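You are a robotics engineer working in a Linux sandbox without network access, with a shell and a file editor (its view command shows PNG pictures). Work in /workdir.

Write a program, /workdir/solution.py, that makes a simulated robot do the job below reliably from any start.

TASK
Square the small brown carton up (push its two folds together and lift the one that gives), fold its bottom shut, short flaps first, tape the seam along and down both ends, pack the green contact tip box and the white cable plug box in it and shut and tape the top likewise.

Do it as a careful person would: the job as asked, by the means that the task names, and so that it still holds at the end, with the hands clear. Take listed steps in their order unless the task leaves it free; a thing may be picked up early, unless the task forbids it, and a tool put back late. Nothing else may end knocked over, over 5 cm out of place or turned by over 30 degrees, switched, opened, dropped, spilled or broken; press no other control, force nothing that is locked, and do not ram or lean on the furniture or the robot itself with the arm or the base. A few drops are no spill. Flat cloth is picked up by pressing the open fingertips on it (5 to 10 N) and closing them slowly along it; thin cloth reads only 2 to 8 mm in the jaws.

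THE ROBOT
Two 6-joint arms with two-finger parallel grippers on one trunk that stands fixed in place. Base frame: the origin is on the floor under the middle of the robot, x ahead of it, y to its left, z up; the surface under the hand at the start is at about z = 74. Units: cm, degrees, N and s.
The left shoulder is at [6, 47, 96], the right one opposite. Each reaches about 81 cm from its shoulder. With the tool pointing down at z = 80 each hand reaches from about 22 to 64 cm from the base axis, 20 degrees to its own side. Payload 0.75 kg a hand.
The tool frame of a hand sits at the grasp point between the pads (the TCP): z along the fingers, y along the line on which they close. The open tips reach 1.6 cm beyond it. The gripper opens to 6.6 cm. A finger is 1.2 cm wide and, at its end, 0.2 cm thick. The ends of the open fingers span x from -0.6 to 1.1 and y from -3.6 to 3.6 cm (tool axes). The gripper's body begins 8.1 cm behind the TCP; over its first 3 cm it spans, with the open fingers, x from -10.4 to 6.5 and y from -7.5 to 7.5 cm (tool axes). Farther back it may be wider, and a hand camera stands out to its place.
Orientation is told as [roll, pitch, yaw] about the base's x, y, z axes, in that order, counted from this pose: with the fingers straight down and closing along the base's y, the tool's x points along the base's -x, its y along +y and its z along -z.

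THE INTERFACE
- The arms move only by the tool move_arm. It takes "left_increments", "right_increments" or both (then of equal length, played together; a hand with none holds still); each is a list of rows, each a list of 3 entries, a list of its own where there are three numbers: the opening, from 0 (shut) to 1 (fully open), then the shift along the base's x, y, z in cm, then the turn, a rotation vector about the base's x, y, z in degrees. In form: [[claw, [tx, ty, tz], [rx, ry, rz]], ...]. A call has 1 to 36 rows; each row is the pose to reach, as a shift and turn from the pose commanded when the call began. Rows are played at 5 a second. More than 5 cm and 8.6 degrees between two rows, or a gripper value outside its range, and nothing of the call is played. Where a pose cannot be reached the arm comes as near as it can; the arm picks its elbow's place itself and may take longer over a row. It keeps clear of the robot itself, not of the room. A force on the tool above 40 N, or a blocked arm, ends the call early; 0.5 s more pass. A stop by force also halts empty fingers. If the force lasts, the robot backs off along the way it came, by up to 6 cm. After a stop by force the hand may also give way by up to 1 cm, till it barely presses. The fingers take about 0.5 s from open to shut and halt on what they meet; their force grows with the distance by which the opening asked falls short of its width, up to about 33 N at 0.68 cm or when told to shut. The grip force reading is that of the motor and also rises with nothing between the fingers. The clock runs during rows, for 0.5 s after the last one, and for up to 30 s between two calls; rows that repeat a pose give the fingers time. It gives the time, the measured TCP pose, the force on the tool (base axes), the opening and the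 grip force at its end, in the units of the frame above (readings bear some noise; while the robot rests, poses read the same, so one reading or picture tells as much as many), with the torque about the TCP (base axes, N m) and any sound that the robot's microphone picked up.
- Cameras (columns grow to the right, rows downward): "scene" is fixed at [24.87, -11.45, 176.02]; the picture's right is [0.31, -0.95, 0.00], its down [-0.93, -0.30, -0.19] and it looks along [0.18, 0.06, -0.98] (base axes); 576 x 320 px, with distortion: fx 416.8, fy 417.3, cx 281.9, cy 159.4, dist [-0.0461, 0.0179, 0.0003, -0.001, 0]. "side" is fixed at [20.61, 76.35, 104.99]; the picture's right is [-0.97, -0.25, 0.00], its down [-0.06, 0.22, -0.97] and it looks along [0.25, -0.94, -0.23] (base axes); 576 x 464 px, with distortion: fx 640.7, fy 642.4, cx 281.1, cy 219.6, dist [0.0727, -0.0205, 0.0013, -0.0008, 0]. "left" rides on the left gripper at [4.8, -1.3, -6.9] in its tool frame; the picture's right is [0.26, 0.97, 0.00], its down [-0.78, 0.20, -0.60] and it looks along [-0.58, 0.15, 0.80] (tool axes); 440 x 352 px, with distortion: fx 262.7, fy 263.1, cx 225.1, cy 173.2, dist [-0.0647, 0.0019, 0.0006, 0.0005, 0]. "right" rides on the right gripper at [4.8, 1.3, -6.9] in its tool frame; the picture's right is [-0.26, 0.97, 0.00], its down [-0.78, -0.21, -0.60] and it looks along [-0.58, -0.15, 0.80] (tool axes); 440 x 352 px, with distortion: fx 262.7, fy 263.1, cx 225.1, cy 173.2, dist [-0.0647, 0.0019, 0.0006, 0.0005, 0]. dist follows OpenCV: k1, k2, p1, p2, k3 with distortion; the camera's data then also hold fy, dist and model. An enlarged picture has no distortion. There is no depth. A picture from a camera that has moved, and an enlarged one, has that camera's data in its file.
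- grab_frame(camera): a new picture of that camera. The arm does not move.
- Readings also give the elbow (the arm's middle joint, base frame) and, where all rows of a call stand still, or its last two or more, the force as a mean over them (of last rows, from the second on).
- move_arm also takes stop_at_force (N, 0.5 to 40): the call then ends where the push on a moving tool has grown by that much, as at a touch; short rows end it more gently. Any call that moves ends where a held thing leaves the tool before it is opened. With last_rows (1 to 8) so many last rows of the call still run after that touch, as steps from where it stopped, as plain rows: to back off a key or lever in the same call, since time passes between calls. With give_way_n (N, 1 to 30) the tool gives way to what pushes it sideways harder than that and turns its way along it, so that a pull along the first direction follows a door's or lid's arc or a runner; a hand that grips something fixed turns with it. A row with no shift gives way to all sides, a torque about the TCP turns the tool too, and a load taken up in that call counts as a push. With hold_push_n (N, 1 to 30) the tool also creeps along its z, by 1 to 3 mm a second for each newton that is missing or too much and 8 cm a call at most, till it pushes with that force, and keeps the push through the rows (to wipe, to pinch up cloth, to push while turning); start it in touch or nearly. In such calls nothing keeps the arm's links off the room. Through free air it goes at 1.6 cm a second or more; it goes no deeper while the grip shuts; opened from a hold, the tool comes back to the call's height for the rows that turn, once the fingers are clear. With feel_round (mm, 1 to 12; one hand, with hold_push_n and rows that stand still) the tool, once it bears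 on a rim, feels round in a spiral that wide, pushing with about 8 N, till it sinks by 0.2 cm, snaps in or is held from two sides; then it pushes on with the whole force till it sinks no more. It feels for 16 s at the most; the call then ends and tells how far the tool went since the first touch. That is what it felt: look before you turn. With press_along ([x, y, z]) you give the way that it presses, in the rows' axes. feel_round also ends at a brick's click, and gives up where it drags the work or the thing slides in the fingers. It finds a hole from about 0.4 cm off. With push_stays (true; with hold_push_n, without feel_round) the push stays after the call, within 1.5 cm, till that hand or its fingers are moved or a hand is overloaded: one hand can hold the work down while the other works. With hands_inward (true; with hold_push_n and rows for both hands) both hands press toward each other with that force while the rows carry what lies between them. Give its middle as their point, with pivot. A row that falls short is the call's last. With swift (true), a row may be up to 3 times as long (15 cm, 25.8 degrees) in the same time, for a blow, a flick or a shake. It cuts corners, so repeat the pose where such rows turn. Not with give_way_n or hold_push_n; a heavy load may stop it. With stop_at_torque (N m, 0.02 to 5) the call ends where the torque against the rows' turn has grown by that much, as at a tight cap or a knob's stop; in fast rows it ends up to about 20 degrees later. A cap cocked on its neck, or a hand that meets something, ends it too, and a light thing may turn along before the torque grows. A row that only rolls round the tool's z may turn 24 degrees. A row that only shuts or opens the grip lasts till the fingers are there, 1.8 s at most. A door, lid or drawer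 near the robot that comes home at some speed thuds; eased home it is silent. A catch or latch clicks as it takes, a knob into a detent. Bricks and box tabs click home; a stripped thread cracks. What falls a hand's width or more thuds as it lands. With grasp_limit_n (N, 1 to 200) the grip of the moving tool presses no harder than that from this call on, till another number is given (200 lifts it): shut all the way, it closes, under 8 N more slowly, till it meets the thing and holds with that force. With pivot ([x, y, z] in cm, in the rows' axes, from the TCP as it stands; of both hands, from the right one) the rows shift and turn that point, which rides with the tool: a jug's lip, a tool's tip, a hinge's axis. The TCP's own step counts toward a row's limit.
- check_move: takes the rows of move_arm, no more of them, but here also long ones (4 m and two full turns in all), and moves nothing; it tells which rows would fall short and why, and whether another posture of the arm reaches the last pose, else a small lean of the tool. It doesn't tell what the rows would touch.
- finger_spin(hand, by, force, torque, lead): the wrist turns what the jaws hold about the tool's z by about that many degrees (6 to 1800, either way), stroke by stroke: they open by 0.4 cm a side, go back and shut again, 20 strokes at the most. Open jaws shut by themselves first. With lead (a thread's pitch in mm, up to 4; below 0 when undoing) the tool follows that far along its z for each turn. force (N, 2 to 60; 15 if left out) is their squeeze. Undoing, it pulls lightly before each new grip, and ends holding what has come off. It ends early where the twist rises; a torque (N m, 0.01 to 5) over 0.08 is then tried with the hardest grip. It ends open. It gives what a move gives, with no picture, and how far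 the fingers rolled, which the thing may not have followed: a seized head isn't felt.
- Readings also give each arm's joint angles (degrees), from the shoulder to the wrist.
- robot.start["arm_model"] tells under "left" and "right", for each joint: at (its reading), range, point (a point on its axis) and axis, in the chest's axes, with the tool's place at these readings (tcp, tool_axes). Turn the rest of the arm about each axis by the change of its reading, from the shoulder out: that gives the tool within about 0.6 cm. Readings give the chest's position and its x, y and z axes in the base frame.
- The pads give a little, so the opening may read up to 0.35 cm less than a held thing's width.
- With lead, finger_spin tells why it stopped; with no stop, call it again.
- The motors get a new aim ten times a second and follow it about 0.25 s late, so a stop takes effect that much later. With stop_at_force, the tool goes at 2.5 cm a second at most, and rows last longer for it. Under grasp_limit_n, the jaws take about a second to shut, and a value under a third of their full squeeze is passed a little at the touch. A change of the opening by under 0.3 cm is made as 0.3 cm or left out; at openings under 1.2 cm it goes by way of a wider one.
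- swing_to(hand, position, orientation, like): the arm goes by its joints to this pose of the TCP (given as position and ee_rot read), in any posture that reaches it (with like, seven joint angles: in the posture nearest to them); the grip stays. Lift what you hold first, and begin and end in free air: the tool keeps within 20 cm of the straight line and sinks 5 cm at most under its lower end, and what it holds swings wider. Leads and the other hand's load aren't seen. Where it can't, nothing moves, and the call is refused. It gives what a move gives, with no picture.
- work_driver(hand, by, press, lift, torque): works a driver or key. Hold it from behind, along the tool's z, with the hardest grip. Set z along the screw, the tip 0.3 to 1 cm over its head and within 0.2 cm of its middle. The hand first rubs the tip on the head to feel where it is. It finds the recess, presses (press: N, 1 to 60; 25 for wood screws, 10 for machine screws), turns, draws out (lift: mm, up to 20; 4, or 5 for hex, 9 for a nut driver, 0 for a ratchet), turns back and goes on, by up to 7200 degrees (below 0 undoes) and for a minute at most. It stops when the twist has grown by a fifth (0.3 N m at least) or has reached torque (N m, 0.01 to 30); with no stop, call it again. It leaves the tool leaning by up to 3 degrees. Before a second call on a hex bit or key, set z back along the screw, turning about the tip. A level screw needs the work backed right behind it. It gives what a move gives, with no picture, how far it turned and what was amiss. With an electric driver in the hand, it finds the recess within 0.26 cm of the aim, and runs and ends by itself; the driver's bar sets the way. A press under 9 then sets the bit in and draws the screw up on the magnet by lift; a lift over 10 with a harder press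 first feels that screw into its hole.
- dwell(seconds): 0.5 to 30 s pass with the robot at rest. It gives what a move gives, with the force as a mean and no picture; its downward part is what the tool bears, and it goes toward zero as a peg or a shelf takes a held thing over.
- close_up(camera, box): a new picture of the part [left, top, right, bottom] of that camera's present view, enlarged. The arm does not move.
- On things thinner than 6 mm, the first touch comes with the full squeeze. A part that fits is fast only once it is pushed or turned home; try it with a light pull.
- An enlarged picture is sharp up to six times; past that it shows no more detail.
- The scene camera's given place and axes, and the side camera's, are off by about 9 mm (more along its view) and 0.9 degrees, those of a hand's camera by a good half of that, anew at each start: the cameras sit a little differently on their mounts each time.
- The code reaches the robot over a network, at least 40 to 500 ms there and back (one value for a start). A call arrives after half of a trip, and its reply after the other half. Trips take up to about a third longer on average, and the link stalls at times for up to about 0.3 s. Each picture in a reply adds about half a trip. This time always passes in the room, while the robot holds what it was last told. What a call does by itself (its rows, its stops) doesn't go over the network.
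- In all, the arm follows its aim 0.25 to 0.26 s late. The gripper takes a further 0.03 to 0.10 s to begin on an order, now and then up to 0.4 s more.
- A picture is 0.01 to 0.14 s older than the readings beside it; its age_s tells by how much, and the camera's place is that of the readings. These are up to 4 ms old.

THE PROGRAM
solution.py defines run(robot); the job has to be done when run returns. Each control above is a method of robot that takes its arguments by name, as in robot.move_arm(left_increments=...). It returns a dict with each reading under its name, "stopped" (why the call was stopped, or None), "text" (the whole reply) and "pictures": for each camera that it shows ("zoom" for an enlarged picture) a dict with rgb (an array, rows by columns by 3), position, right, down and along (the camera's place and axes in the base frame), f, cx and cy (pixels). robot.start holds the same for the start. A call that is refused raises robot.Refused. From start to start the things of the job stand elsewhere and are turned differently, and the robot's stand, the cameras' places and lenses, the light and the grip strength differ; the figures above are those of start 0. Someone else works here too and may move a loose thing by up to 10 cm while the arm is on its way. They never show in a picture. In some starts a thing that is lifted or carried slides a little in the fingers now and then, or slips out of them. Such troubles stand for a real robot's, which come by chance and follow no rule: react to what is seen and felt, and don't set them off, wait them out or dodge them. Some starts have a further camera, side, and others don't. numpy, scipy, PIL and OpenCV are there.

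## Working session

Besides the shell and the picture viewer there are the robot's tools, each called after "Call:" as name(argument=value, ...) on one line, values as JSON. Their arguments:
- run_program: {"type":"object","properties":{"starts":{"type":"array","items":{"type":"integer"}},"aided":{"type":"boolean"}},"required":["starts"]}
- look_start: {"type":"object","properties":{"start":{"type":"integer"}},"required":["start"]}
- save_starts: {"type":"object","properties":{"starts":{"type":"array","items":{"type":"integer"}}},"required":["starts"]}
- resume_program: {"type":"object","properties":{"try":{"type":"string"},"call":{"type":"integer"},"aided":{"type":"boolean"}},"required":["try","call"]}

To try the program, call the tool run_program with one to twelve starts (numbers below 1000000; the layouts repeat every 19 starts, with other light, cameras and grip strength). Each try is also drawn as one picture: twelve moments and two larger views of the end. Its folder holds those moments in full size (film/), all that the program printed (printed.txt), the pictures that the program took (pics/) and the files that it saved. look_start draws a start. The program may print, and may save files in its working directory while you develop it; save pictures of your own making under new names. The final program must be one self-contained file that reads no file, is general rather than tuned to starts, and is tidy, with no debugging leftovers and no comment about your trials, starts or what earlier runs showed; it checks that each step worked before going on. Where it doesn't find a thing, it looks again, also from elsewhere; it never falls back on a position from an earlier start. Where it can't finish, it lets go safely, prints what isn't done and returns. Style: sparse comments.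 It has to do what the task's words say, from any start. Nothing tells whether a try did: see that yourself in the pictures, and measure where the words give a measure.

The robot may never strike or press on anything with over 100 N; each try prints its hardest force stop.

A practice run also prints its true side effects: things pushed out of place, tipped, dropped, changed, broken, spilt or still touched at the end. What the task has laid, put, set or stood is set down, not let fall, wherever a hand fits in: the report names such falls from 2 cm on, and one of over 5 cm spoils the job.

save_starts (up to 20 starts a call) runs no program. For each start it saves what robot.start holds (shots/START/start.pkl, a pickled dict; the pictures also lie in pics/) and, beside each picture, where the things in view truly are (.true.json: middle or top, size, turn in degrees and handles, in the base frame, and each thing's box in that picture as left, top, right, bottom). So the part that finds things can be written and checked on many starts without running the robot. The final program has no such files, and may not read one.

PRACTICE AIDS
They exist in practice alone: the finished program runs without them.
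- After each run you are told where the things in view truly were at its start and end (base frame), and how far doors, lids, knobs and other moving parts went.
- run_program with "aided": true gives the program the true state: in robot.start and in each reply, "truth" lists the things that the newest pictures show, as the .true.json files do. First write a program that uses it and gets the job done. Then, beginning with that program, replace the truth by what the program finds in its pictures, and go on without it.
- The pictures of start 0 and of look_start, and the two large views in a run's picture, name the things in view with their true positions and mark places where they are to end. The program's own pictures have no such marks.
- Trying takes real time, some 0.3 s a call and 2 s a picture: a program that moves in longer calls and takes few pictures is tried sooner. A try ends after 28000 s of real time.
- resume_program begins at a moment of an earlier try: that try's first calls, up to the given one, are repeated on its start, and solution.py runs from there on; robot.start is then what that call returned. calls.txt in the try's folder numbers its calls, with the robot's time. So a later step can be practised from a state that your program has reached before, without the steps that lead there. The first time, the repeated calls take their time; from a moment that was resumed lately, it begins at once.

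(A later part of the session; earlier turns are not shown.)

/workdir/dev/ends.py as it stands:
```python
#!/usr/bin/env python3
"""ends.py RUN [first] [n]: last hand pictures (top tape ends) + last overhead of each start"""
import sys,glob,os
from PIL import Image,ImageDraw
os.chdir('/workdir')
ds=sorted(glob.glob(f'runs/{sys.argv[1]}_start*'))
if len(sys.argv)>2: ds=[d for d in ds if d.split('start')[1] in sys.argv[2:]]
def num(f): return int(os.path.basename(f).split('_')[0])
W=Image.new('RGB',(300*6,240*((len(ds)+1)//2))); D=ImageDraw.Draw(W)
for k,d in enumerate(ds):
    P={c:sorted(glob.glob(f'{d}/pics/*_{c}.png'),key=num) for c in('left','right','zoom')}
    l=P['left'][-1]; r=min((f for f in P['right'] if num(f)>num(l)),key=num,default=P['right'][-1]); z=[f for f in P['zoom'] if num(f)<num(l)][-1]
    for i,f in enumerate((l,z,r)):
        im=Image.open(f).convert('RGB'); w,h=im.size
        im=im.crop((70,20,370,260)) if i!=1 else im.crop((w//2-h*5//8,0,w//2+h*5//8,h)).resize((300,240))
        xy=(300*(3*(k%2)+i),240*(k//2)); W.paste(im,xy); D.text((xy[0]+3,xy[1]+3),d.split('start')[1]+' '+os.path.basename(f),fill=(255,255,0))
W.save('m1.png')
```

Call:
run_program(starts=[901467,431940,568285,847339,721408,450754,203508,965410,181035,200917,283822,279173], aided=false)

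```text
start 901467: the program ran to its end; ended at 1436 s after 650 calls; force stops 0; side effects: none; picture: runs/111_start901467/film.png
truly, at the start (base frame, cm): small brown carton middle [39.8, -21.4, 74.2], turned -73.0 degrees; green contact tip box middle [36.1, 9.2, 75.7], turned 115.0 degrees; small brown carton inside top [35.6, -22.7, 82.8], turned -73.0 degrees; white cable plug box middle [51.3, 10.4, 76.2], turned -111.0 degrees; small brown carton back bottom flap middle [35.7, -40.4, 75.2], turned to 0.0 degrees (shut 90.0, open 0.0); small brown carton back wall middle [44.7, -37.7, 75.2], turned to 178.0 degrees (shut 90.0, open 0.0); small brown carton right bottom flap middle [37.1, -43.6, 74.5], turned to -0.0 degrees (shut 90.0, open 0.0); small brown carton front bottom flap middle [30.8, -24.1, 74.2], turned to 0.0 degrees (shut 90.0, open 0.0); small brown carton right wall middle [45.7, -41.1, 74.5], turned to 2.0 degrees (shut 90.0, open 0.0); small brown carton left bottom flap middle [30.2, -20.6, 74.9], turned to 0.0 degrees (shut 90.0, open 0.0); small brown carton left wall middle [38.8, -18.0, 74.9], turned to 2.0 degrees (shut 90.0, open 0.0); small brown carton back top flap middle [53.7, -35.0, 75.2], turned to 0.0 degrees (shut 90.0, open 0.0); small brown carton right top flap middle [54.3, -38.5, 74.5], turned to -0.0 degrees (shut 90.0, open 0.0); small brown carton front top flap middle [48.8, -18.7, 74.2], turned to 0.0 degrees (shut 90.0, open 0.0); small brown carton left top flap middle [47.4, -15.5, 74.9], turned to 0.0 degrees (shut 90.0, open 0.0); red tape gun middle [44.7, -67.5, 76.9], turned -22.0 degrees
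truly, at the end (base frame, cm): small brown carton middle [31.8, -22.2, 79.2], turned 129.0 degrees; green contact tip box middle [42.2, -14.8, 76.5], turned 133.0 degrees; small brown carton inside top [38.5, -16.7, 74.8], turned 129.0 degrees; white cable plug box middle [35.4, -19.1, 77.0], turned -49.0 degrees; red tape gun middle [46.1, -68.3, 76.9], turned -22.0 degrees
truly, parts that move: small brown carton back bottom flap turns from 90 (shut) to 0 (open) degrees: 0 at the start, -2.6 to 90.3 on the way, 90 at the end; small brown carton back wall turns from 90 (shut) to 0 (open) degrees: 178 at the start, 45 to 178 on the way, 90.8 at the end; small brown carton right bottom flap turns from 90 (shut) to 0 (open) degrees: -0 at the start, -0 to 114.3 on the way, 89.7 at the end; small brown carton front bottom flap turns from 90 (shut) to 0 (open) degrees: 0 at the start, -0.4 to 90.3 on the way, 90 at the end; small brown carton right wall turns from 90 (shut) to 0 (open) degrees: 2 at the start, 2 to 135 on the way, 89.2 at the end; small brown carton left bottom flap turns from 90 (shut) to 0 (open) degrees: 0 at the start, 0 to 119.1 on the way, 89.7 at the end; small brown carton left wall turns from 90 (shut) to 0 (open) degrees: 2 at the start, 2 to 135 on the way, 89.2 at the end; small brown carton back top flap turns from 90 (shut) to 0 (open) degrees: 0 at the start, -1.9 to 90.3 on the way, 90.3 at the end
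Trying again: the roller has left the seam.
The carton is packed, shut and taped.

start 431940: the program ran to its end; ended at 1364 s after 564 calls; force stops 0; side effects: none; picture: runs/111_start431940/film.png
truly, at the start (base frame, cm): green contact tip box middle [37.1, -3.1, 75.7], turned -113.0 degrees; small brown carton inside top [45.1, -30.7, 82.8], turned -82.0 degrees; white cable plug box middle [55.0, 2.5, 76.2], turned -81.0 degrees; folded orange t-shirt middle [51.0, 31.6, 76.9], turned -89.0 degrees; small brown carton front bottom flap middle [40.2, -31.4, 74.2], turned to 0.0 degrees (shut 90.0, open 0.0); small brown carton left bottom flap middle [40.1, -27.9, 74.9], turned to 0.0 degrees (shut 90.0, open 0.0); folded orange t-shirt middle [51.6, 30.8, 74.9], turned -91.0 degrees; small brown carton back bottom flap middle [42.6, -48.2, 75.2], turned to 0.0 degrees (shut 90.0, open 0.0); small brown carton left wall middle [49.0, -26.6, 74.9], turned to 2.0 degrees (shut 90.0, open 0.0); small brown carton right bottom flap middle [43.5, -51.6, 74.5], turned to -0.0 degrees (shut 90.0, open 0.0); small brown carton back wall middle [51.9, -46.9, 75.2], turned to 178.0 degrees (shut 90.0, open 0.0); small brown carton right wall middle [52.4, -50.4, 74.5], turned to 2.0 degrees (shut 90.0, open 0.0); small brown carton left top flap middle [57.9, -25.3, 74.9], turned to 0.0 degrees (shut 90.0, open 0.0); small brown carton front top flap middle [58.8, -28.7, 74.2], turned to 0.0 degrees (shut 90.0, open 0.0); small brown carton back top flap middle [61.2, -45.6, 75.2], turned to 0.0 degrees (shut 90.0, open 0.0); small brown carton right top flap middle [61.3, -49.1, 74.5], turned to -0.0 degrees (shut 90.0, open 0.0)
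truly, at the end (base frame, cm): small brown carton middle [33.1, -21.7, 79.2], turned 132.0 degrees; green contact tip box middle [42.2, -12.5, 76.5], turned -49.0 degrees; small brown carton inside top [39.6, -15.9, 74.8], turned 132.0 degrees; white cable plug box middle [37.3, -18.3, 77.0], turned -49.0 degrees
truly, parts that move: small brown carton front bottom flap turns from 90 (shut) to 0 (open) degrees: 0 at the start, -0.4 to 90.3 on the way, 90 at the end; small brown carton left bottom flap turns from 90 (shut) to 0 (open) degrees: 0 at the start, 0 to 118.4 on the way, 89.7 at the end; small brown carton back bottom flap turns from 90 (shut) to 0 (open) degrees: 0 at the start, -2.6 to 90.3 on the way, 90 at the end; small brown carton left wall turns from 90 (shut) to 0 (open) degrees: 2 at the start, 2 to 135 on the way, 89.3 at the end; small brown carton right bottom flap turns from 90 (shut) to 0 (open) degrees: -0 at the start, -0.6 to 112.8 on the way, 89.7 at the end; small brown carton back wall turns from 90 (shut) to 0 (open) degrees: 178 at the start, 45 to 178 on the way, 90.7 at the end; small brown carton right wall turns from 90 (shut) to 0 (open) degrees: 2 at the start, 2 to 135 on the way, 89.3 at the end; small brown carton left top flap turns from 90 (shut) to 0 (open) degrees: 0 at the start, 0 to 119.7 on the way, 90 at the end
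The carton is packed, shut and taped.

start 568285: the program ran to its end; ended at 1369 s after 693 calls; force stops 0; side effects: none; picture: runs/111_start568285/film.png
truly, at the start (base frame, cm): small brown carton middle [49.6, -18.6, 74.2], turned -81.0 degrees; green contact tip box middle [44.0, 16.5, 75.7], turned -127.0 degrees; small brown carton inside top [45.2, -19.3, 82.8], turned -81.0 degrees; white cable plug box middle [58.8, 11.3, 76.2], turned 82.0 degrees; small brown carton left bottom flap middle [40.1, -16.5, 74.9], turned to 0.0 degrees (shut 90.0, open 0.0); small brown carton front bottom flap middle [40.3, -20.1, 74.2], turned to 0.0 degrees (shut 90.0, open 0.0); small brown carton left wall middle [49.0, -15.1, 74.9], turned to 2.0 degrees (shut 90.0, open 0.0); small brown carton back bottom flap middle [43.0, -36.8, 75.2], turned to 0.0 degrees (shut 90.0, open 0.0); small brown carton right bottom flap middle [44.0, -40.2, 74.5], turned to -0.0 degrees (shut 90.0, open 0.0); small brown carton left top flap middle [57.9, -13.7, 74.9], turned to 0.0 degrees (shut 90.0, open 0.0); small brown carton back wall middle [52.3, -35.3, 75.2], turned to 178.0 degrees (shut 90.0, open 0.0); small brown carton front top flap middle [58.8, -17.1, 74.2], turned to 0.0 degrees (shut 90.0, open 0.0); small brown carton right wall middle [52.8, -38.8, 74.5], turned to 2.0 degrees (shut 90.0, open 0.0); folded orange t-shirt middle [56.0, 41.6, 76.9], turned -89.0 degrees
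truly, at the end (base frame, cm): small brown carton middle [36.0, -20.7, 79.2], turned 132.0 degrees; green contact tip box middle [45.6, -12.1, 76.5], turned -46.0 degrees; small brown carton inside top [42.5, -14.9, 74.8], turned 132.0 degrees; white cable plug box middle [40.0, -17.4, 77.0], turned 132.0 degrees; red tape gun middle [52.2, -63.2, 76.9], turned 19.0 degrees; small brown carton left top flap middle [47.4, -20.6, 83.9], turned to 90.0 degrees (shut 90.0, open 0.0); small brown carton front top flap middle [39.2, -17.8, 84.3], turned to 90.1 degrees (shut 90.0, open 0.0)
truly, parts that move: small brown carton left bottom flap turns from 90 (shut) to 0 (open) degrees: 0 at the start, 0 to 119 on the way, 89.7 at the end; small brown carton front bottom flap turns from 90 (shut) to 0 (open) degrees: 0 at the start, -0.4 to 90.3 on the way, 90 at the end; small brown carton left wall turns from 90 (shut) to 0 (open) degrees: 2 at the start, 2 to 135 on the way, 87.8 at the end; small brown carton back bottom flap turns from 90 (shut) to 0 (open) degrees: 0 at the start, -2.7 to 90.3 on the way, 90 at the end; small brown carton right bottom flap turns from 90 (shut) to 0 (open) degrees: -0 at the start, -0 to 118.2 on the way, 89.7 at the end; small brown carton left top flap turns from 90 (shut) to 0 (open) degrees: 0 at the start, 0 to 119 on the way, 90 at the end; small brown carton back wall turns from 90 (shut) to 0 (open) degrees: 178 at the start, 45 to 178 on the way, 92.2 at the end; small brown carton front top flap turns from 90 (shut) to 0 (open) degrees: 0 at the start, -1.8 to 90.3 on the way, 90.1 at the end
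The carton is packed, shut and taped.

start 847339: the program ran to its end; ended at 1461 s after 581 calls; force stops 0; side effects: none; picture: runs/111_start847339/film.png
truly, at the start (base frame, cm): small brown carton middle [46.0, -26.0, 74.2], turned -90.0 degrees; green contact tip box middle [41.9, 11.4, 75.7], turned -32.0 degrees; small brown carton inside top [41.5, -26.0, 82.8], turned -90.0 degrees; white cable plug box middle [56.7, 5.6, 76.2], turned -138.0 degrees; small brown carton front bottom flap middle [36.6, -26.0, 74.2], turned to 0.0 degrees (shut 90.0, open 0.0); small brown carton left bottom flap middle [37.0, -22.5, 74.9], turned to 0.0 degrees (shut 90.0, open 0.0); small brown carton left wall middle [46.0, -22.5, 74.9], turned to 2.0 degrees (shut 90.0, open 0.0); small brown carton back bottom flap middle [36.6, -43.0, 75.2], turned to 0.0 degrees (shut 90.0, open 0.0); small brown carton back wall middle [46.0, -43.0, 75.2], turned to 178.0 degrees (shut 90.0, open 0.0); small brown carton right bottom flap middle [37.0, -46.5, 74.5], turned to -0.0 degrees (shut 90.0, open 0.0); small brown carton left top flap middle [55.0, -22.5, 74.9], turned to 0.0 degrees (shut 90.0, open 0.0); small brown carton front top flap middle [55.4, -26.0, 74.2], turned to 0.0 degrees (shut 90.0, open 0.0); small brown carton back top flap middle [55.4, -43.0, 75.2], turned to 0.0 degrees (shut 90.0, open 0.0); carton leaflet middle [76.0, -31.0, 87.3], turned -90.0 degrees; red tape gun middle [50.0, -64.5, 76.9], turned 0.0 degrees
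truly, at the end (base frame, cm): small brown carton middle [33.1, -21.5, 79.2], turned 132.0 degrees; green contact tip box middle [42.5, -13.3, 76.5], turned -47.0 degrees; small brown carton inside top [39.5, -15.6, 74.8], turned 132.0 degrees; white cable plug box middle [36.8, -18.4, 77.0], turned 132.0 degrees; red tape gun middle [51.2, -65.0, 76.9], turned 1.0 degrees
truly, parts that move: small brown carton front bottom flap turns from 90 (shut) to 0 (open) degrees: 0 at the start, -0.1 to 90.3 on the way, 90 at the end; small brown carton left bottom flap turns from 90 (shut) to 0 (open) degrees: 0 at the start, 0 to 118.8 on the way, 89.7 at the end; small brown carton left wall turns from 90 (shut) to 0 (open) degrees: 2 at the start, 2 to 135 on the way, 88.7 at the end; small brown carton back bottom flap turns from 90 (shut) to 0 (open) degrees: 0 at the start, -4 to 90.3 on the way, 90 at the end; small brown carton back wall turns from 90 (shut) to 0 (open) degrees: 178 at the start, 45 to 178 on the way, 91.3 at the end; small brown carton right bottom flap turns from 90 (shut) to 0 (open) degrees: -0 at the start, -0 to 115.2 on the way, 89.7 at the end; small brown carton left top flap turns from 90 (shut) to 0 (open) degrees: 0 at the start, 0 to 119.2 on the way, 90 at the end; small brown carton front top flap turns from 90 (shut) to 0 (open) degrees: 0 at the start, -1.6 to 90.3 on the way, 90.2 at the end
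The carton is packed, shut and taped.

start 721408: the program ran to its end; ended at 1357 s after 581 calls; force stops 1, the hardest at 40 N; side effects: none; picture: runs/111_start721408/film.png
truly, at the start (base frame, cm): small brown carton middle [33.8, -22.6, 74.2], turned -85.0 degrees; green contact tip box middle [30.8, 4.5, 75.7], turned -165.0 degrees; small brown carton inside top [29.3, -23.0, 82.8], turned -85.0 degrees; white cable plug box middle [47.7, 4.1, 76.2], turned -125.0 degrees; small brown carton back wall middle [35.2, -39.5, 75.2], turned to 178.0 degrees (shut 90.0, open 0.0); small brown carton back top flap middle [44.5, -38.8, 75.2], turned to 0.0 degrees (shut 90.0, open 0.0); small brown carton back bottom flap middle [25.8, -40.3, 75.2], turned to 0.0 degrees (shut 90.0, open 0.0); small brown carton front top flap middle [43.1, -21.8, 74.2], turned to 0.0 degrees (shut 90.0, open 0.0); small brown carton left wall middle [33.5, -19.1, 74.9], turned to 2.0 degrees (shut 90.0, open 0.0); small brown carton left top flap middle [42.4, -18.4, 74.9], turned to 0.0 degrees (shut 90.0, open 0.0); small brown carton front bottom flap middle [24.4, -23.4, 74.2], turned to 0.0 degrees (shut 90.0, open 0.0); small brown carton left bottom flap middle [24.5, -19.8, 74.9], turned to 0.0 degrees (shut 90.0, open 0.0); red tape gun middle [41.1, -66.6, 76.9], turned -6.0 degrees; folded orange t-shirt middle [46.0, 36.6, 76.9], turned -89.0 degrees; folded orange t-shirt middle [46.6, 35.8, 74.9], turned -91.0 degrees
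truly, at the end (base frame, cm): small brown carton middle [32.3, -22.1, 79.2], turned 132.0 degrees; green contact tip box middle [41.5, -13.3, 76.5], turned 133.0 degrees; small brown carton inside top [38.8, -16.3, 74.8], turned 132.0 degrees; white cable plug box middle [36.3, -19.2, 77.0], turned -50.0 degrees; red tape gun middle [42.3, -66.9, 76.9], turned -7.0 degrees; folded orange t-shirt middle [46.0, 37.2, 76.9], turned -90.0 degrees
truly, parts that move: small brown carton back wall turns from 90 (shut) to 0 (open) degrees: 178 at the start, 45 to 178 on the way, 90.9 at the end; small brown carton back top flap turns from 90 (shut) to 0 (open) degrees: 0 at the start, -1 to 90.3 on the way, 90.3 at the end; small brown carton back bottom flap turns from 90 (shut) to 0 (open) degrees: 0 at the start, -3.2 to 90.3 on the way, 90 at the end; small brown carton front top flap turns from 90 (shut) to 0 (open) degrees: 0 at the start, -1.9 to 90.3 on the way, 90.2 at the end; small brown carton left wall turns from 90 (shut) to 0 (open) degrees: 2 at the start, 2 to 135 on the way, 89.1 at the end; small brown carton left top flap turns from 90 (shut) to 0 (open) degrees: 0 at the start, 0 to 119 on the way, 90 at the end; small brown carton front bottom flap turns from 90 (shut) to 0 (open) degrees: 0 at the start, -1.1 to 90.3 on the way, 90 at the end; small brown carton left bottom flap turns from 90 (shut) to 0 (open) degrees: 0 at the start, 0 to 119.3 on the way, 89.7 at the end
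Trying again: the arm was stopped: stopped in row 3 (right hand): the force on the tool passed its limit at 40 N (the readings are from after the stop); the commanded pose is now the measured one.
The carton is packed, shut and taped.

start 450754: the program ran to its end; ended at 1310 s after 574 calls; force stops 0; side effects: none; picture: runs/111_start450754/film.png
truly, at the start (base frame, cm): small brown carton middle [50.1, -22.5, 74.2], turned -84.0 degrees; green contact tip box middle [42.6, 16.6, 75.7], turned -147.0 degrees; small brown carton inside top [45.7, -23.0, 82.8], turned -84.0 degrees; white cable plug box middle [57.3, 8.2, 76.2], turned 55.0 degrees; small brown carton back bottom flap middle [42.6, -40.4, 75.2], turned to 0.0 degrees (shut 90.0, open 0.0); small brown carton front bottom flap middle [40.8, -23.5, 74.2], turned to 0.0 degrees (shut 90.0, open 0.0); small brown carton left bottom flap middle [40.8, -20.0, 74.9], turned to 0.0 degrees (shut 90.0, open 0.0); small brown carton right bottom flap middle [43.3, -43.9, 74.5], turned to -0.0 degrees (shut 90.0, open 0.0); small brown carton back wall middle [51.9, -39.4, 75.2], turned to 178.0 degrees (shut 90.0, open 0.0); small brown carton left wall middle [49.8, -19.0, 74.9], turned to 2.0 degrees (shut 90.0, open 0.0); small brown carton right wall middle [52.3, -42.9, 74.5], turned to 2.0 degrees (shut 90.0, open 0.0); small brown carton back top flap middle [61.2, -38.5, 75.2], turned to 0.0 degrees (shut 90.0, open 0.0); small brown carton front top flap middle [59.5, -21.6, 74.2], turned to 0.0 degrees (shut 90.0, open 0.0); small brown carton left top flap middle [58.7, -18.1, 74.9], turned to 0.0 degrees (shut 90.0, open 0.0); red tape gun middle [52.0, -57.4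, 76.9], turned -10.0 degrees
truly, at the end (base frame, cm): small brown carton middle [36.7, -20.0, 79.2], turned 132.0 degrees; green contact tip box middle [45.4, -11.2, 76.5], turned 134.0 degrees; small brown carton inside top [43.1, -14.2, 74.8], turned 132.0 degrees; white cable plug box middle [40.4, -16.9, 77.0], turned 132.0 degrees; red tape gun middle [51.7, -57.6, 76.9], turned -10.0 degrees
truly, parts that move: small brown carton back bottom flap turns from 90 (shut) to 0 (open) degrees: 0 at the start, -2.6 to 90.3 on the way, 90 at the end; small brown carton front bottom flap turns from 90 (shut) to 0 (open) degrees: 0 at the start, -0.6 to 90.3 on the way, 90 at the end; small brown carton left bottom flap turns from 90 (shut) to 0 (open) degrees: 0 at the start, 0 to 118.8 on the way, 89.7 at the end; small brown carton right bottom flap turns from 90 (shut) to 0 (open) degrees: -0 at the start, -0.3 to 117.4 on the way, 89.7 at the end; small brown carton back wall turns from 90 (shut) to 0 (open) degrees: 178 at the start, 45 to 178 on the way, 91.3 at the end; small brown carton left wall turns from 90 (shut) to 0 (open) degrees: 2 at the start, 2 to 135 on the way, 88.7 at the end; small brown carton right wall turns from 90 (shut) to 0 (open) degrees: 2 at the start, 2 to 135 on the way, 88.7 at the end; small brown carton back top flap turns from 90 (shut) to 0 (open) degrees: 0 at the start, -1.9 to 90.3 on the way, 90.3 at the end
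The carton is packed, shut and taped.

start 203508: the program ran to its end; ended at 1096 s after 535 calls; force stops 0; side effects: none; picture: runs/111_start203508/film.png
truly, at the start (base frame, cm): small brown carton middle [45.6, -22.6, 74.2], turned -98.0 degrees; green contact tip box middle [39.2, 6.0, 75.7], turned 23.0 degrees; small brown carton inside top [41.2, -22.0, 82.8], turned -98.0 degrees; white cable plug box middle [55.3, 14.1, 76.2], turned -105.0 degrees; small brown carton back bottom flap middle [33.9, -38.2, 75.2], turned to 0.0 degrees (shut 90.0, open 0.0); small brown carton back wall middle [43.2, -39.5, 75.2], turned to 178.0 degrees (shut 90.0, open 0.0); small brown carton front bottom flap middle [36.3, -21.3, 74.2], turned to 0.0 degrees (shut 90.0, open 0.0); small brown carton right bottom flap middle [33.8, -41.7, 74.5], turned to -0.0 degrees (shut 90.0, open 0.0); small brown carton left bottom flap middle [37.1, -17.9, 74.9], turned to 0.0 degrees (shut 90.0, open 0.0); small brown carton left wall middle [46.1, -19.2, 74.9], turned to 2.0 degrees (shut 90.0, open 0.0); small brown carton back top flap middle [52.5, -40.8, 75.2], turned to 0.0 degrees (shut 90.0, open 0.0); small brown carton front top flap middle [54.9, -23.9, 74.2], turned to 0.0 degrees (shut 90.0, open 0.0); small brown carton left top flap middle [55.0, -20.4, 74.9], turned to 0.0 degrees (shut 90.0, open 0.0)
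truly, at the end (base frame, cm): small brown carton middle [32.3, -21.7, 79.2], turned 131.0 degrees; green contact tip box middle [41.7, -13.0, 76.5], turned -50.0 degrees; small brown carton inside top [38.8, -16.0, 74.8], turned 131.0 degrees; white cable plug box middle [35.8, -18.2, 77.0], turned -47.0 degrees; folded orange t-shirt middle [51.0, 41.6, 76.9], turned -89.0 degrees
truly, parts that move: small brown carton back bottom flap turns from 90 (shut) to 0 (open) degrees: 0 at the start, -2.5 to 90.3 on the way, 90 at the end; small brown carton back wall turns from 90 (shut) to 0 (open) degrees: 178 at the start, 45 to 178 on the way, 91.2 at the end; small brown carton front bottom flap turns from 90 (shut) to 0 (open) degrees: 0 at the start, -0.3 to 90.3 on the way, 90 at the end; small brown carton right bottom flap turns from 90 (shut) to 0 (open) degrees: -0 at the start, -0 to 115.5 on the way, 89.7 at the end; small brown carton left bottom flap turns from 90 (shut) to 0 (open) degrees: 0 at the start, 0 to 118.8 on the way, 89.7 at the end; small brown carton left wall turns from 90 (shut) to 0 (open) degrees: 2 at the start, 2 to 135 on the way, 88.8 at the end; small brown carton back top flap turns from 90 (shut) to 0 (open) degrees: 0 at the start, -1.3 to 90.3 on the way, 90.3 at the end; small brown carton front top flap turns from 90 (shut) to 0 (open) degrees: 0 at the start, -1.3 to 90.3 on the way, 90.2 at the end
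The carton is packed, shut and taped.

start 965410: the program ran to its end; ended at 1278 s after 659 calls; force stops 0; side effects: none; picture: runs/111_start965410/film.png
truly, at the start (base frame, cm): green contact tip box middle [46.7, 13.8, 75.7], turned 57.0 degrees; small brown carton inside top [44.1, -10.1, 82.8], turned -72.0 degrees; white cable plug box middle [58.4, 14.1, 76.2], turned 93.0 degrees; small brown carton left bottom flap middle [38.7, -8.1, 74.9], turned to 0.0 degrees (shut 90.0, open 0.0); small brown carton front bottom flap middle [39.4, -11.6, 74.2], turned to 0.0 degrees (shut 90.0, open 0.0); small brown carton left wall middle [47.3, -5.4, 74.9], turned to 2.0 degrees (shut 90.0, open 0.0); small brown carton back bottom flap middle [44.6, -27.8, 75.2], turned to 0.0 degrees (shut 90.0, open 0.0); small brown carton right bottom flap middle [46.0, -31.0, 74.5], turned to -0.0 degrees (shut 90.0, open 0.0); small brown carton back wall middle [53.5, -25.0, 75.2], turned to 178.0 degrees (shut 90.0, open 0.0); small brown carton left top flap middle [55.8, -2.7, 74.9], turned to 0.0 degrees (shut 90.0, open 0.0); small brown carton front top flap middle [57.3, -5.9, 74.2], turned to 0.0 degrees (shut 90.0, open 0.0)
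truly, at the end (base frame, cm): small brown carton middle [39.6, -17.7, 79.2], turned 131.0 degrees; green contact tip box middle [49.0, -9.8, 76.5], turned 136.0 degrees; small brown carton inside top [46.2, -12.1, 74.8], turned 131.0 degrees; white cable plug box middle [43.7, -14.7, 77.0], turned 131.0 degrees
truly, parts that move: small brown carton left bottom flap turns from 90 (shut) to 0 (open) degrees: 0 at the start, 0 to 118.5 on the way, 89.7 at the end; small brown carton front bottom flap turns from 90 (shut) to 0 (open) degrees: 0 at the start, -0.5 to 90.3 on the way, 90 at the end; small brown carton left wall turns from 90 (shut) to 0 (open) degrees: 2 at the start, 2 to 135 on the way, 89.3 at the end; small brown carton back bottom flap turns from 90 (shut) to 0 (open) degrees: 0 at the start, -3.1 to 90.3 on the way, 90 at the end; small brown carton right bottom flap turns from 90 (shut) to 0 (open) degrees: -0 at the start, -0.2 to 113.7 on the way, 89.7 at the end; small brown carton back wall turns from 90 (shut) to 0 (open) degrees: 178 at the start, 45 to 178 on the way, 90.7 at the end; small brown carton left top flap turns from 90 (shut) to 0 (open) degrees: 0 at the start, 0 to 119 on the way, 90 at the end; small brown carton front top flap turns from 90 (shut) to 0 (open) degrees: 0 at the start, -1 to 90.3 on the way, 90.2 at the end
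Trying again: a thing slipped out of the fingers.
Trying again: a thing slipped out of the fingers.
Trying again: the roller has left the seam.
Trying again: a thing slipped out of the fingers.
The carton is packed, shut and taped.

start 181035: the program ran to its end; ended at 1170 s after 576 calls; force stops 0; side effects: none; picture: runs/111_start181035/film.png
truly, at the start (base frame, cm): green contact tip box middle [48.6, 15.7, 75.7], turned 107.0 degrees; small brown carton inside top [49.5, -16.7, 82.8], turned -91.0 degrees; white cable plug box middle [63.1, 6.2, 76.2], turned -92.0 degrees; small brown carton front bottom flap middle [44.5, -16.6, 74.2], turned to 0.0 degrees (shut 90.0, open 0.0); small brown carton left bottom flap middle [45.0, -13.1, 74.9], turned to 0.0 degrees (shut 90.0, open 0.0); small brown carton back bottom flap middle [44.2, -33.6, 75.2], turned to 0.0 degrees (shut 90.0, open 0.0); small brown carton right bottom flap middle [44.5, -37.2, 74.5], turned to -0.0 degrees (shut 90.0, open 0.0); small brown carton left wall middle [54.0, -13.3, 74.9], turned to 2.0 degrees (shut 90.0, open 0.0); small brown carton back wall middle [53.6, -33.8, 75.2], turned to 178.0 degrees (shut 90.0, open 0.0); small brown carton right wall middle [53.5, -37.4, 74.5], turned to 2.0 degrees (shut 90.0, open 0.0); small brown carton left top flap middle [63.0, -13.5, 74.9], turned to 0.0 degrees (shut 90.0, open 0.0); small brown carton front top flap middle [63.3, -17.0, 74.2], turned to 0.0 degrees (shut 90.0, open 0.0); small brown carton back top flap middle [63.0, -34.0, 75.2], turned to 0.0 degrees (shut 90.0, open 0.0); small brown carton right top flap middle [62.5, -37.5, 74.5], turned to -0.0 degrees (shut 90.0, open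 0.0)
truly, at the end (base frame, cm): small brown carton middle [40.8, -19.1, 79.2], turned 131.0 degrees; green contact tip box middle [50.6, -10.9, 76.5], turned 132.0 degrees; small brown carton inside top [47.3, -13.4, 74.8], turned 131.0 degrees; white cable plug box middle [44.6, -15.8, 77.0], turned -47.0 degrees
truly, parts that move: small brown carton front bottom flap turns from 90 (shut) to 0 (open) degrees: 0 at the start, -0.3 to 90.3 on the way, 90 at the end; small brown carton left bottom flap turns from 90 (shut) to 0 (open) degrees: 0 at the start, 0 to 119.1 on the way, 89.7 at the end; small brown carton back bottom flap turns from 90 (shut) to 0 (open) degrees: 0 at the start, -2.6 to 90.3 on the way, 90 at the end; small brown carton right bottom flap turns from 90 (shut) to 0 (open) degrees: -0 at the start, -0 to 118.4 on the way, 89.7 at the end; small brown carton left wall turns from 90 (shut) to 0 (open) degrees: 2 at the start, 2 to 135 on the way, 88.9 at the end; small brown carton back wall turns from 90 (shut) to 0 (open) degrees: 178 at the start, 45 to 178 on the way, 91.1 at the end; small brown carton right wall turns from 90 (shut) to 0 (open) degrees: 2 at the start, 2 to 135 on the way, 88.9 at the end; small brown carton left top flap turns from 90 (shut) to 0 (open) degrees: 0 at the start, 0 to 118.7 on the way, 90 at the end
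The carton is packed, shut and taped.

start 200917: the program ran to its end; ended at 2945 s after 1442 calls; force stops 0; side effects: none; picture: runs/111_start200917/film.png
truly, at the start (base frame, cm): small brown carton middle [36.2, -7.4, 74.2], turned -84.0 degrees; green contact tip box middle [37.4, 21.5, 75.7], turned 102.0 degrees; small brown carton inside top [31.7, -7.8, 82.8], turned -84.0 degrees; white cable plug box middle [49.2, 14.2, 76.2], turned -141.0 degrees; small brown carton back wall middle [37.9, -24.3, 75.2], turned to 178.0 degrees (shut 90.0, open 0.0); small brown carton right wall middle [38.2, -27.8, 74.5], turned to 2.0 degrees (shut 90.0, open 0.0); small brown carton back top flap middle [47.2, -23.4, 75.2], turned to 0.0 degrees (shut 90.0, open 0.0); small brown carton back bottom flap middle [28.5, -25.2, 75.2], turned to 0.0 degrees (shut 90.0, open 0.0); small brown carton right top flap middle [47.1, -26.9, 74.5], turned to -0.0 degrees (shut 90.0, open 0.0); small brown carton right bottom flap middle [29.3, -28.7, 74.5], turned to -0.0 degrees (shut 90.0, open 0.0); small brown carton left wall middle [35.8, -3.9, 74.9], turned to 2.0 degrees (shut 90.0, open 0.0); small brown carton front top flap middle [45.5, -6.5, 74.2], turned to 0.0 degrees (shut 90.0, open 0.0); small brown carton front bottom flap middle [26.8, -8.3, 74.2], turned to 0.0 degrees (shut 90.0, open 0.0); small brown carton left top flap middle [44.8, -3.0, 74.9], turned to 0.0 degrees (shut 90.0, open 0.0); small brown carton left bottom flap middle [26.9, -4.8, 74.9], turned to 0.0 degrees (shut 90.0, open 0.0); carton leaflet middle [71.0, -21.0, 87.3], turned -90.0 degrees
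truly, at the end (base frame, cm): small brown carton middle [33.2, -21.8, 79.2], turned 133.0 degrees; green contact tip box middle [43.0, -13.5, 76.5], turned 134.0 degrees; small brown carton inside top [39.6, -15.9, 74.8], turned 133.0 degrees; white cable plug box middle [37.4, -19.1, 77.0], turned 132.0 degrees; folded orange t-shirt middle [46.0, 46.6, 76.9], turned -89.0 degrees; folded orange t-shirt middle [46.6, 45.8, 74.9], turned -91.0 degrees; small brown carton front top flap middle [35.8, -19.5, 86.9], turned to 52.9 degrees (shut 90.0, open 0.0)
truly, parts that move: small brown carton back wall turns from 90 (shut) to 0 (open) degrees: 178 at the start, 45 to 178 on the way, 90.9 at the end; small brown carton right wall turns from 90 (shut) to 0 (open) degrees: 2 at the start, 2 to 135 on the way, 89.1 at the end; small brown carton back top flap turns from 90 (shut) to 0 (open) degrees: 0 at the start, -1.5 to 90.3 on the way, 54.1 at the end; small brown carton back bottom flap turns from 90 (shut) to 0 (open) degrees: 0 at the start, -2.6 to 90.3 on the way, 90 at the end; small brown carton right top flap turns from 90 (shut) to 0 (open) degrees: -0 at the start, -0 to 118.3 on the way, 88.2 at the end; small brown carton right bottom flap turns from 90 (shut) to 0 (open) degrees: -0 at the start, -0 to 115 on the way, 89.7 at the end; small brown carton left wall turns from 90 (shut) to 0 (open) degrees: 2 at the start, 2 to 135 on the way, 89.1 at the end; small brown carton front top flap turns from 90 (shut) to 0 (open) degrees: 0 at the start, -2.5 to 90.3 on the way, 52.9 at the end
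hand cannot reach its work.
Trying again: the right hand cannot reach its work.
Trying again: the right hand cannot reach its work.
Trying again: the right hand cannot reach its work.
Trying again: the right hand cannot reach its work.
Trying again: the right hand cannot reach its work.
Trying again: the right hand cannot reach its work.
Trying again: the right hand cannot reach its work.
Trying again: the seam is not taped all along.
Trying again: the right hand cannot reach its work.
Trying again: the right hand cannot reach its work.
Trying again: the right hand cannot reach its work.
Trying again: the right hand cannot reach its work.
Trying again: the right hand cannot reach its work.
Trying again: the right hand cannot reach its work.
Trying again: the right hand cannot reach its work.
Trying again: the right hand cannot reach its work.
Trying again: the right hand cannot reach its work.
Trying again: the right hand cannot reach its work.
Trying again: the right hand cannot reach its work.
Trying again: the right hand cannot reach its work.
Trying again: the seam is not taped all along.
Trying again: the right hand cannot reach its work.
Trying again: the right hand cannot reach its work.
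Trying again: the right hand cannot reach its work.
Trying again: the right hand cannot reach its work.
Trying again: the right hand cannot reach its work.
Trying again: the right hand cannot reach its work.
Trying again: the right hand cannot reach its work.
Trying again: the right hand cannot reach its work.
Trying again: the right hand cannot reach its work.
Trying again: the right hand cannot reach its work.
Trying again: the right hand cannot reach its work.
Trying again: the right hand cannot reach its work.
Trying again: the seam is not taped all along.
Trying again: the right hand cannot reach its work.
Trying again: the right hand cannot reach its work.
Trying again: the right hand cannot reach its work.
Trying again: the right hand cannot reach its work.
Trying again: the right hand cannot reach its work.
Trying again: the right hand cannot reach its work.
Trying again: the right hand cannot reach its work.
Trying again: the right hand cannot reach its work.
Trying again: the right hand cannot reach its work.
Trying again: the right hand cannot reach its work.
Trying again: the right hand cannot reach its work.
Trying again: the right hand cannot reach its work.
Stopped: the seam is not taped all along. Not done: taping the top, putting the tape gun back.

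start 283822: the program ran to its end; ended at 1157 s after 569 calls; force stops 1, the hardest at 42 N; side effects: none; picture: runs/111_start283822/film.png
truly, at the start (base frame, cm): small brown carton middle [46.1, -7.1, 74.2], turned -90.0 degrees; green contact tip box middle [40.8, 17.8, 75.7], turned 77.0 degrees; small brown carton inside top [41.7, -7.2, 82.8], turned -90.0 degrees; white cable plug box middle [56.5, 21.0, 76.2], turned -20.0 degrees; small brown carton left bottom flap middle [37.1, -3.7, 74.9], turned to 0.0 degrees (shut 90.0, open 0.0); small brown carton front bottom flap middle [36.8, -7.2, 74.2], turned to 0.0 degrees (shut 90.0, open 0.0); small brown carton back bottom flap middle [36.9, -24.2, 75.2], turned to 0.0 degrees (shut 90.0, open 0.0); small brown carton left wall middle [46.1, -3.6, 74.9], turned to 2.0 degrees (shut 90.0, open 0.0); small brown carton right bottom flap middle [37.3, -27.7, 74.5], turned to -0.0 degrees (shut 90.0, open 0.0); small brown carton back wall middle [46.3, -24.1, 75.2], turned to 178.0 degrees (shut 90.0, open 0.0); small brown carton right wall middle [46.3, -27.6, 74.5], turned to 2.0 degrees (shut 90.0, open 0.0); small brown carton left top flap middle [55.1, -3.6, 74.9], turned to 0.0 degrees (shut 90.0, open 0.0); small brown carton front top flap middle [55.5, -7.1, 74.2], turned to 0.0 degrees (shut 90.0, open 0.0); small brown carton back top flap middle [55.6, -24.1, 75.2], turned to 0.0 degrees (shut 90.0, open 0.0); small brown carton right top flap middle [55.3, -27.6, 74.5], turned to -0.0 degrees (shut 90.0, open 0.0); folded orange t-shirt middle [51.0, 46.6, 76.9], turned -89.0 degrees
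truly, at the end (base frame, cm): small brown carton middle [32.6, -21.4, 79.2], turned 132.0 degrees; green contact tip box middle [42.0, -13.1, 76.5], turned 135.0 degrees; small brown carton inside top [39.1, -15.6, 74.8], turned 132.0 degrees; white cable plug box middle [36.9, -18.8, 77.0], turned -50.0 degrees; red tape gun middle [46.8, -54.9, 76.9], turned 7.0 degrees; folded orange t-shirt middle [51.0, 46.6, 76.9], turned -89.0 degrees
truly, parts that move: small brown carton left bottom flap turns from 90 (shut) to 0 (open) degrees: 0 at the start, 0 to 119.3 on the way, 89.7 at the end; small brown carton front bottom flap turns from 90 (shut) to 0 (open) degrees: 0 at the start, 0 to 90.3 on the way, 90 at the end; small brown carton back bottom flap turns from 90 (shut) to 0 (open) degrees: 0 at the start, -2.6 to 90.3 on the way, 90 at the end; small brown carton left wall turns from 90 (shut) to 0 (open) degrees: 2 at the start, 2 to 135 on the way, 89.2 at the end; small brown carton right bottom flap turns from 90 (shut) to 0 (open) degrees: -0 at the start, -0 to 115.2 on the way, 89.7 at the end; small brown carton back wall turns from 90 (shut) to 0 (open) degrees: 178 at the start, 45 to 178 on the way, 90.8 at the end; small brown carton right wall turns from 90 (shut) to 0 (open) degrees: 2 at the start, 2 to 135 on the way, 89.2 at the end; small brown carton left top flap turns from 90 (shut) to 0 (open) degrees: 0 at the start, 0 to 118.9 on the way, 90 at the end
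Trying again: the arm was stopped: stopped in row 3 (left hand): the force on the tool passed its limit at 42 N (the readings are from after the stop); the commanded pose is now the measured one.
The carton is packed, shut and taped.

start 279173: the program ran to its end; ended at 1189 s after 567 calls; force stops 0; side effects: none; picture: runs/111_start279173/film.png
truly, at the start (base frame, cm): small brown carton middle [52.7, -16.5, 74.2], turned -105.0 degrees; green contact tip box middle [38.6, 15.8, 75.7], turned 153.0 degrees; small brown carton inside top [48.4, -15.3, 82.8], turned -105.0 degrees; white cable plug box middle [54.5, 16.6, 76.2], turned -166.0 degrees; small brown carton back bottom flap middle [39.2, -30.5, 75.2], turned to 0.0 degrees (shut 90.0, open 0.0); small brown carton front bottom flap middle [43.7, -14.1, 74.2], turned to 0.0 degrees (shut 90.0, open 0.0); small brown carton left bottom flap middle [45.0, -10.8, 74.9], turned to 0.0 degrees (shut 90.0, open 0.0); small brown carton right bottom flap middle [38.7, -34.0, 74.5], turned to -0.0 degrees (shut 90.0, open 0.0); small brown carton back wall middle [48.3, -32.9, 75.2], turned to 178.0 degrees (shut 90.0, open 0.0); small brown carton left wall middle [53.6, -13.1, 74.9], turned to 2.0 degrees (shut 90.0, open 0.0); small brown carton back top flap middle [57.4, -35.4, 75.2], turned to 0.0 degrees (shut 90.0, open 0.0); small brown carton front top flap middle [61.8, -19.0, 74.2], turned to 0.0 degrees (shut 90.0, open 0.0); small brown carton left top flap middle [62.3, -15.5, 74.9], turned to 0.0 degrees (shut 90.0, open 0.0); folded orange t-shirt middle [51.0, 41.6, 76.9], turned -89.0 degrees; folded orange t-shirt middle [51.6, 40.8, 74.9], turned -91.0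 degrees
truly, at the end (base frame, cm): small brown carton middle [32.4, -22.1, 79.2], turned 131.0 degrees; green contact tip box middle [42.1, -14.2, 76.5], turned 136.0 degrees; small brown carton inside top [39.0, -16.5, 74.8], turned 131.0 degrees; white cable plug box middle [36.0, -19.0, 77.0], turned 130.0 degrees
truly, parts that move: small brown carton back bottom flap turns from 90 (shut) to 0 (open) degrees: 0 at the start, -2.6 to 90.3 on the way, 90 at the end; small brown carton front bottom flap turns from 90 (shut) to 0 (open) degrees: 0 at the start, -0.4 to 90.3 on the way, 90 at the end; small brown carton left bottom flap turns from 90 (shut) to 0 (open) degrees: 0 at the start, 0 to 117.5 on the way, 89.7 at the end; small brown carton right bottom flap turns from 90 (shut) to 0 (open) degrees: -0 at the start, -0 to 115.6 on the way, 89.7 at the end; small brown carton back wall turns from 90 (shut) to 0 (open) degrees: 178 at the start, 45 to 178 on the way, 90.8 at the end; small brown carton left wall turns from 90 (shut) to 0 (open) degrees: 2 at the start, 2 to 135 on the way, 89.2 at the end; small brown carton back top flap turns from 90 (shut) to 0 (open) degrees: 0 at the start, -1.5 to 90.3 on the way, 90.3 at the end; small brown carton front top flap turns from 90 (shut) to 0 (open) degrees: 0 at the start, -1.5 to 90.3 on the way, 90.1 at the end
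The carton is packed, shut and taped.
```

```bash
cd /workdir; uniq -c runs/111_start200917/printed.txt | cut -c1-200; for s in 965410 721408 283822 901467; do echo == $s; cat runs/111_start$s/printed.txt | cut -c1-200; done; dev/ends.py 111
```

```text
      1 Trying again: a thing slipped out of the fingers.
      1 Trying again: the right hand cannot reach its work.
      1 Trying again: the tape gun lies where it cannot be taken.
     12 Trying again: the right hand cannot reach its work.
      1 Trying again: the seam is not taped all along.
     12 Trying again: the right hand cannot reach its work.
      1 Trying again: the seam is not taped all along.
     12 Trying again: the right hand cannot reach its work.
      1 Trying again: the seam is not taped all along.
     12 Trying again: the right hand cannot reach its work.
      1 Trying again: the seam is not taped all along.
     12 Trying again: the right hand cannot reach its work.
      1 Trying again: the seam is not taped all along.
     12 Trying again: the right hand cannot reach its work.
      1 Stopped: the seam is not taped all along. Not done: taping the top, putting the tape gun back.
== 965410
Trying again: a thing slipped out of the fingers.
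Trying again: a thing slipped out of the fingers.
Trying again: the roller has left the seam.
Trying again: a thing slipped out of the fingers.
The carton is packed, shut and taped.
== 721408
Trying again: the arm was stopped: stopped in row 3 (right hand): the force on the tool passed its limit at 40 N (the readings are from after the stop); the commanded pose is now the measured one.
The carton is packed, shut and taped.
== 283822
Trying again: the arm was stopped: stopped in row 3 (left hand): the force on the tool passed its limit at 42 N (the readings are from after the stop); the commanded pose is now the measured one.
The carton is packed, shut and taped.
== 901467
Trying again: the roller has left the seam.
The carton is packed, shut and taped.
```

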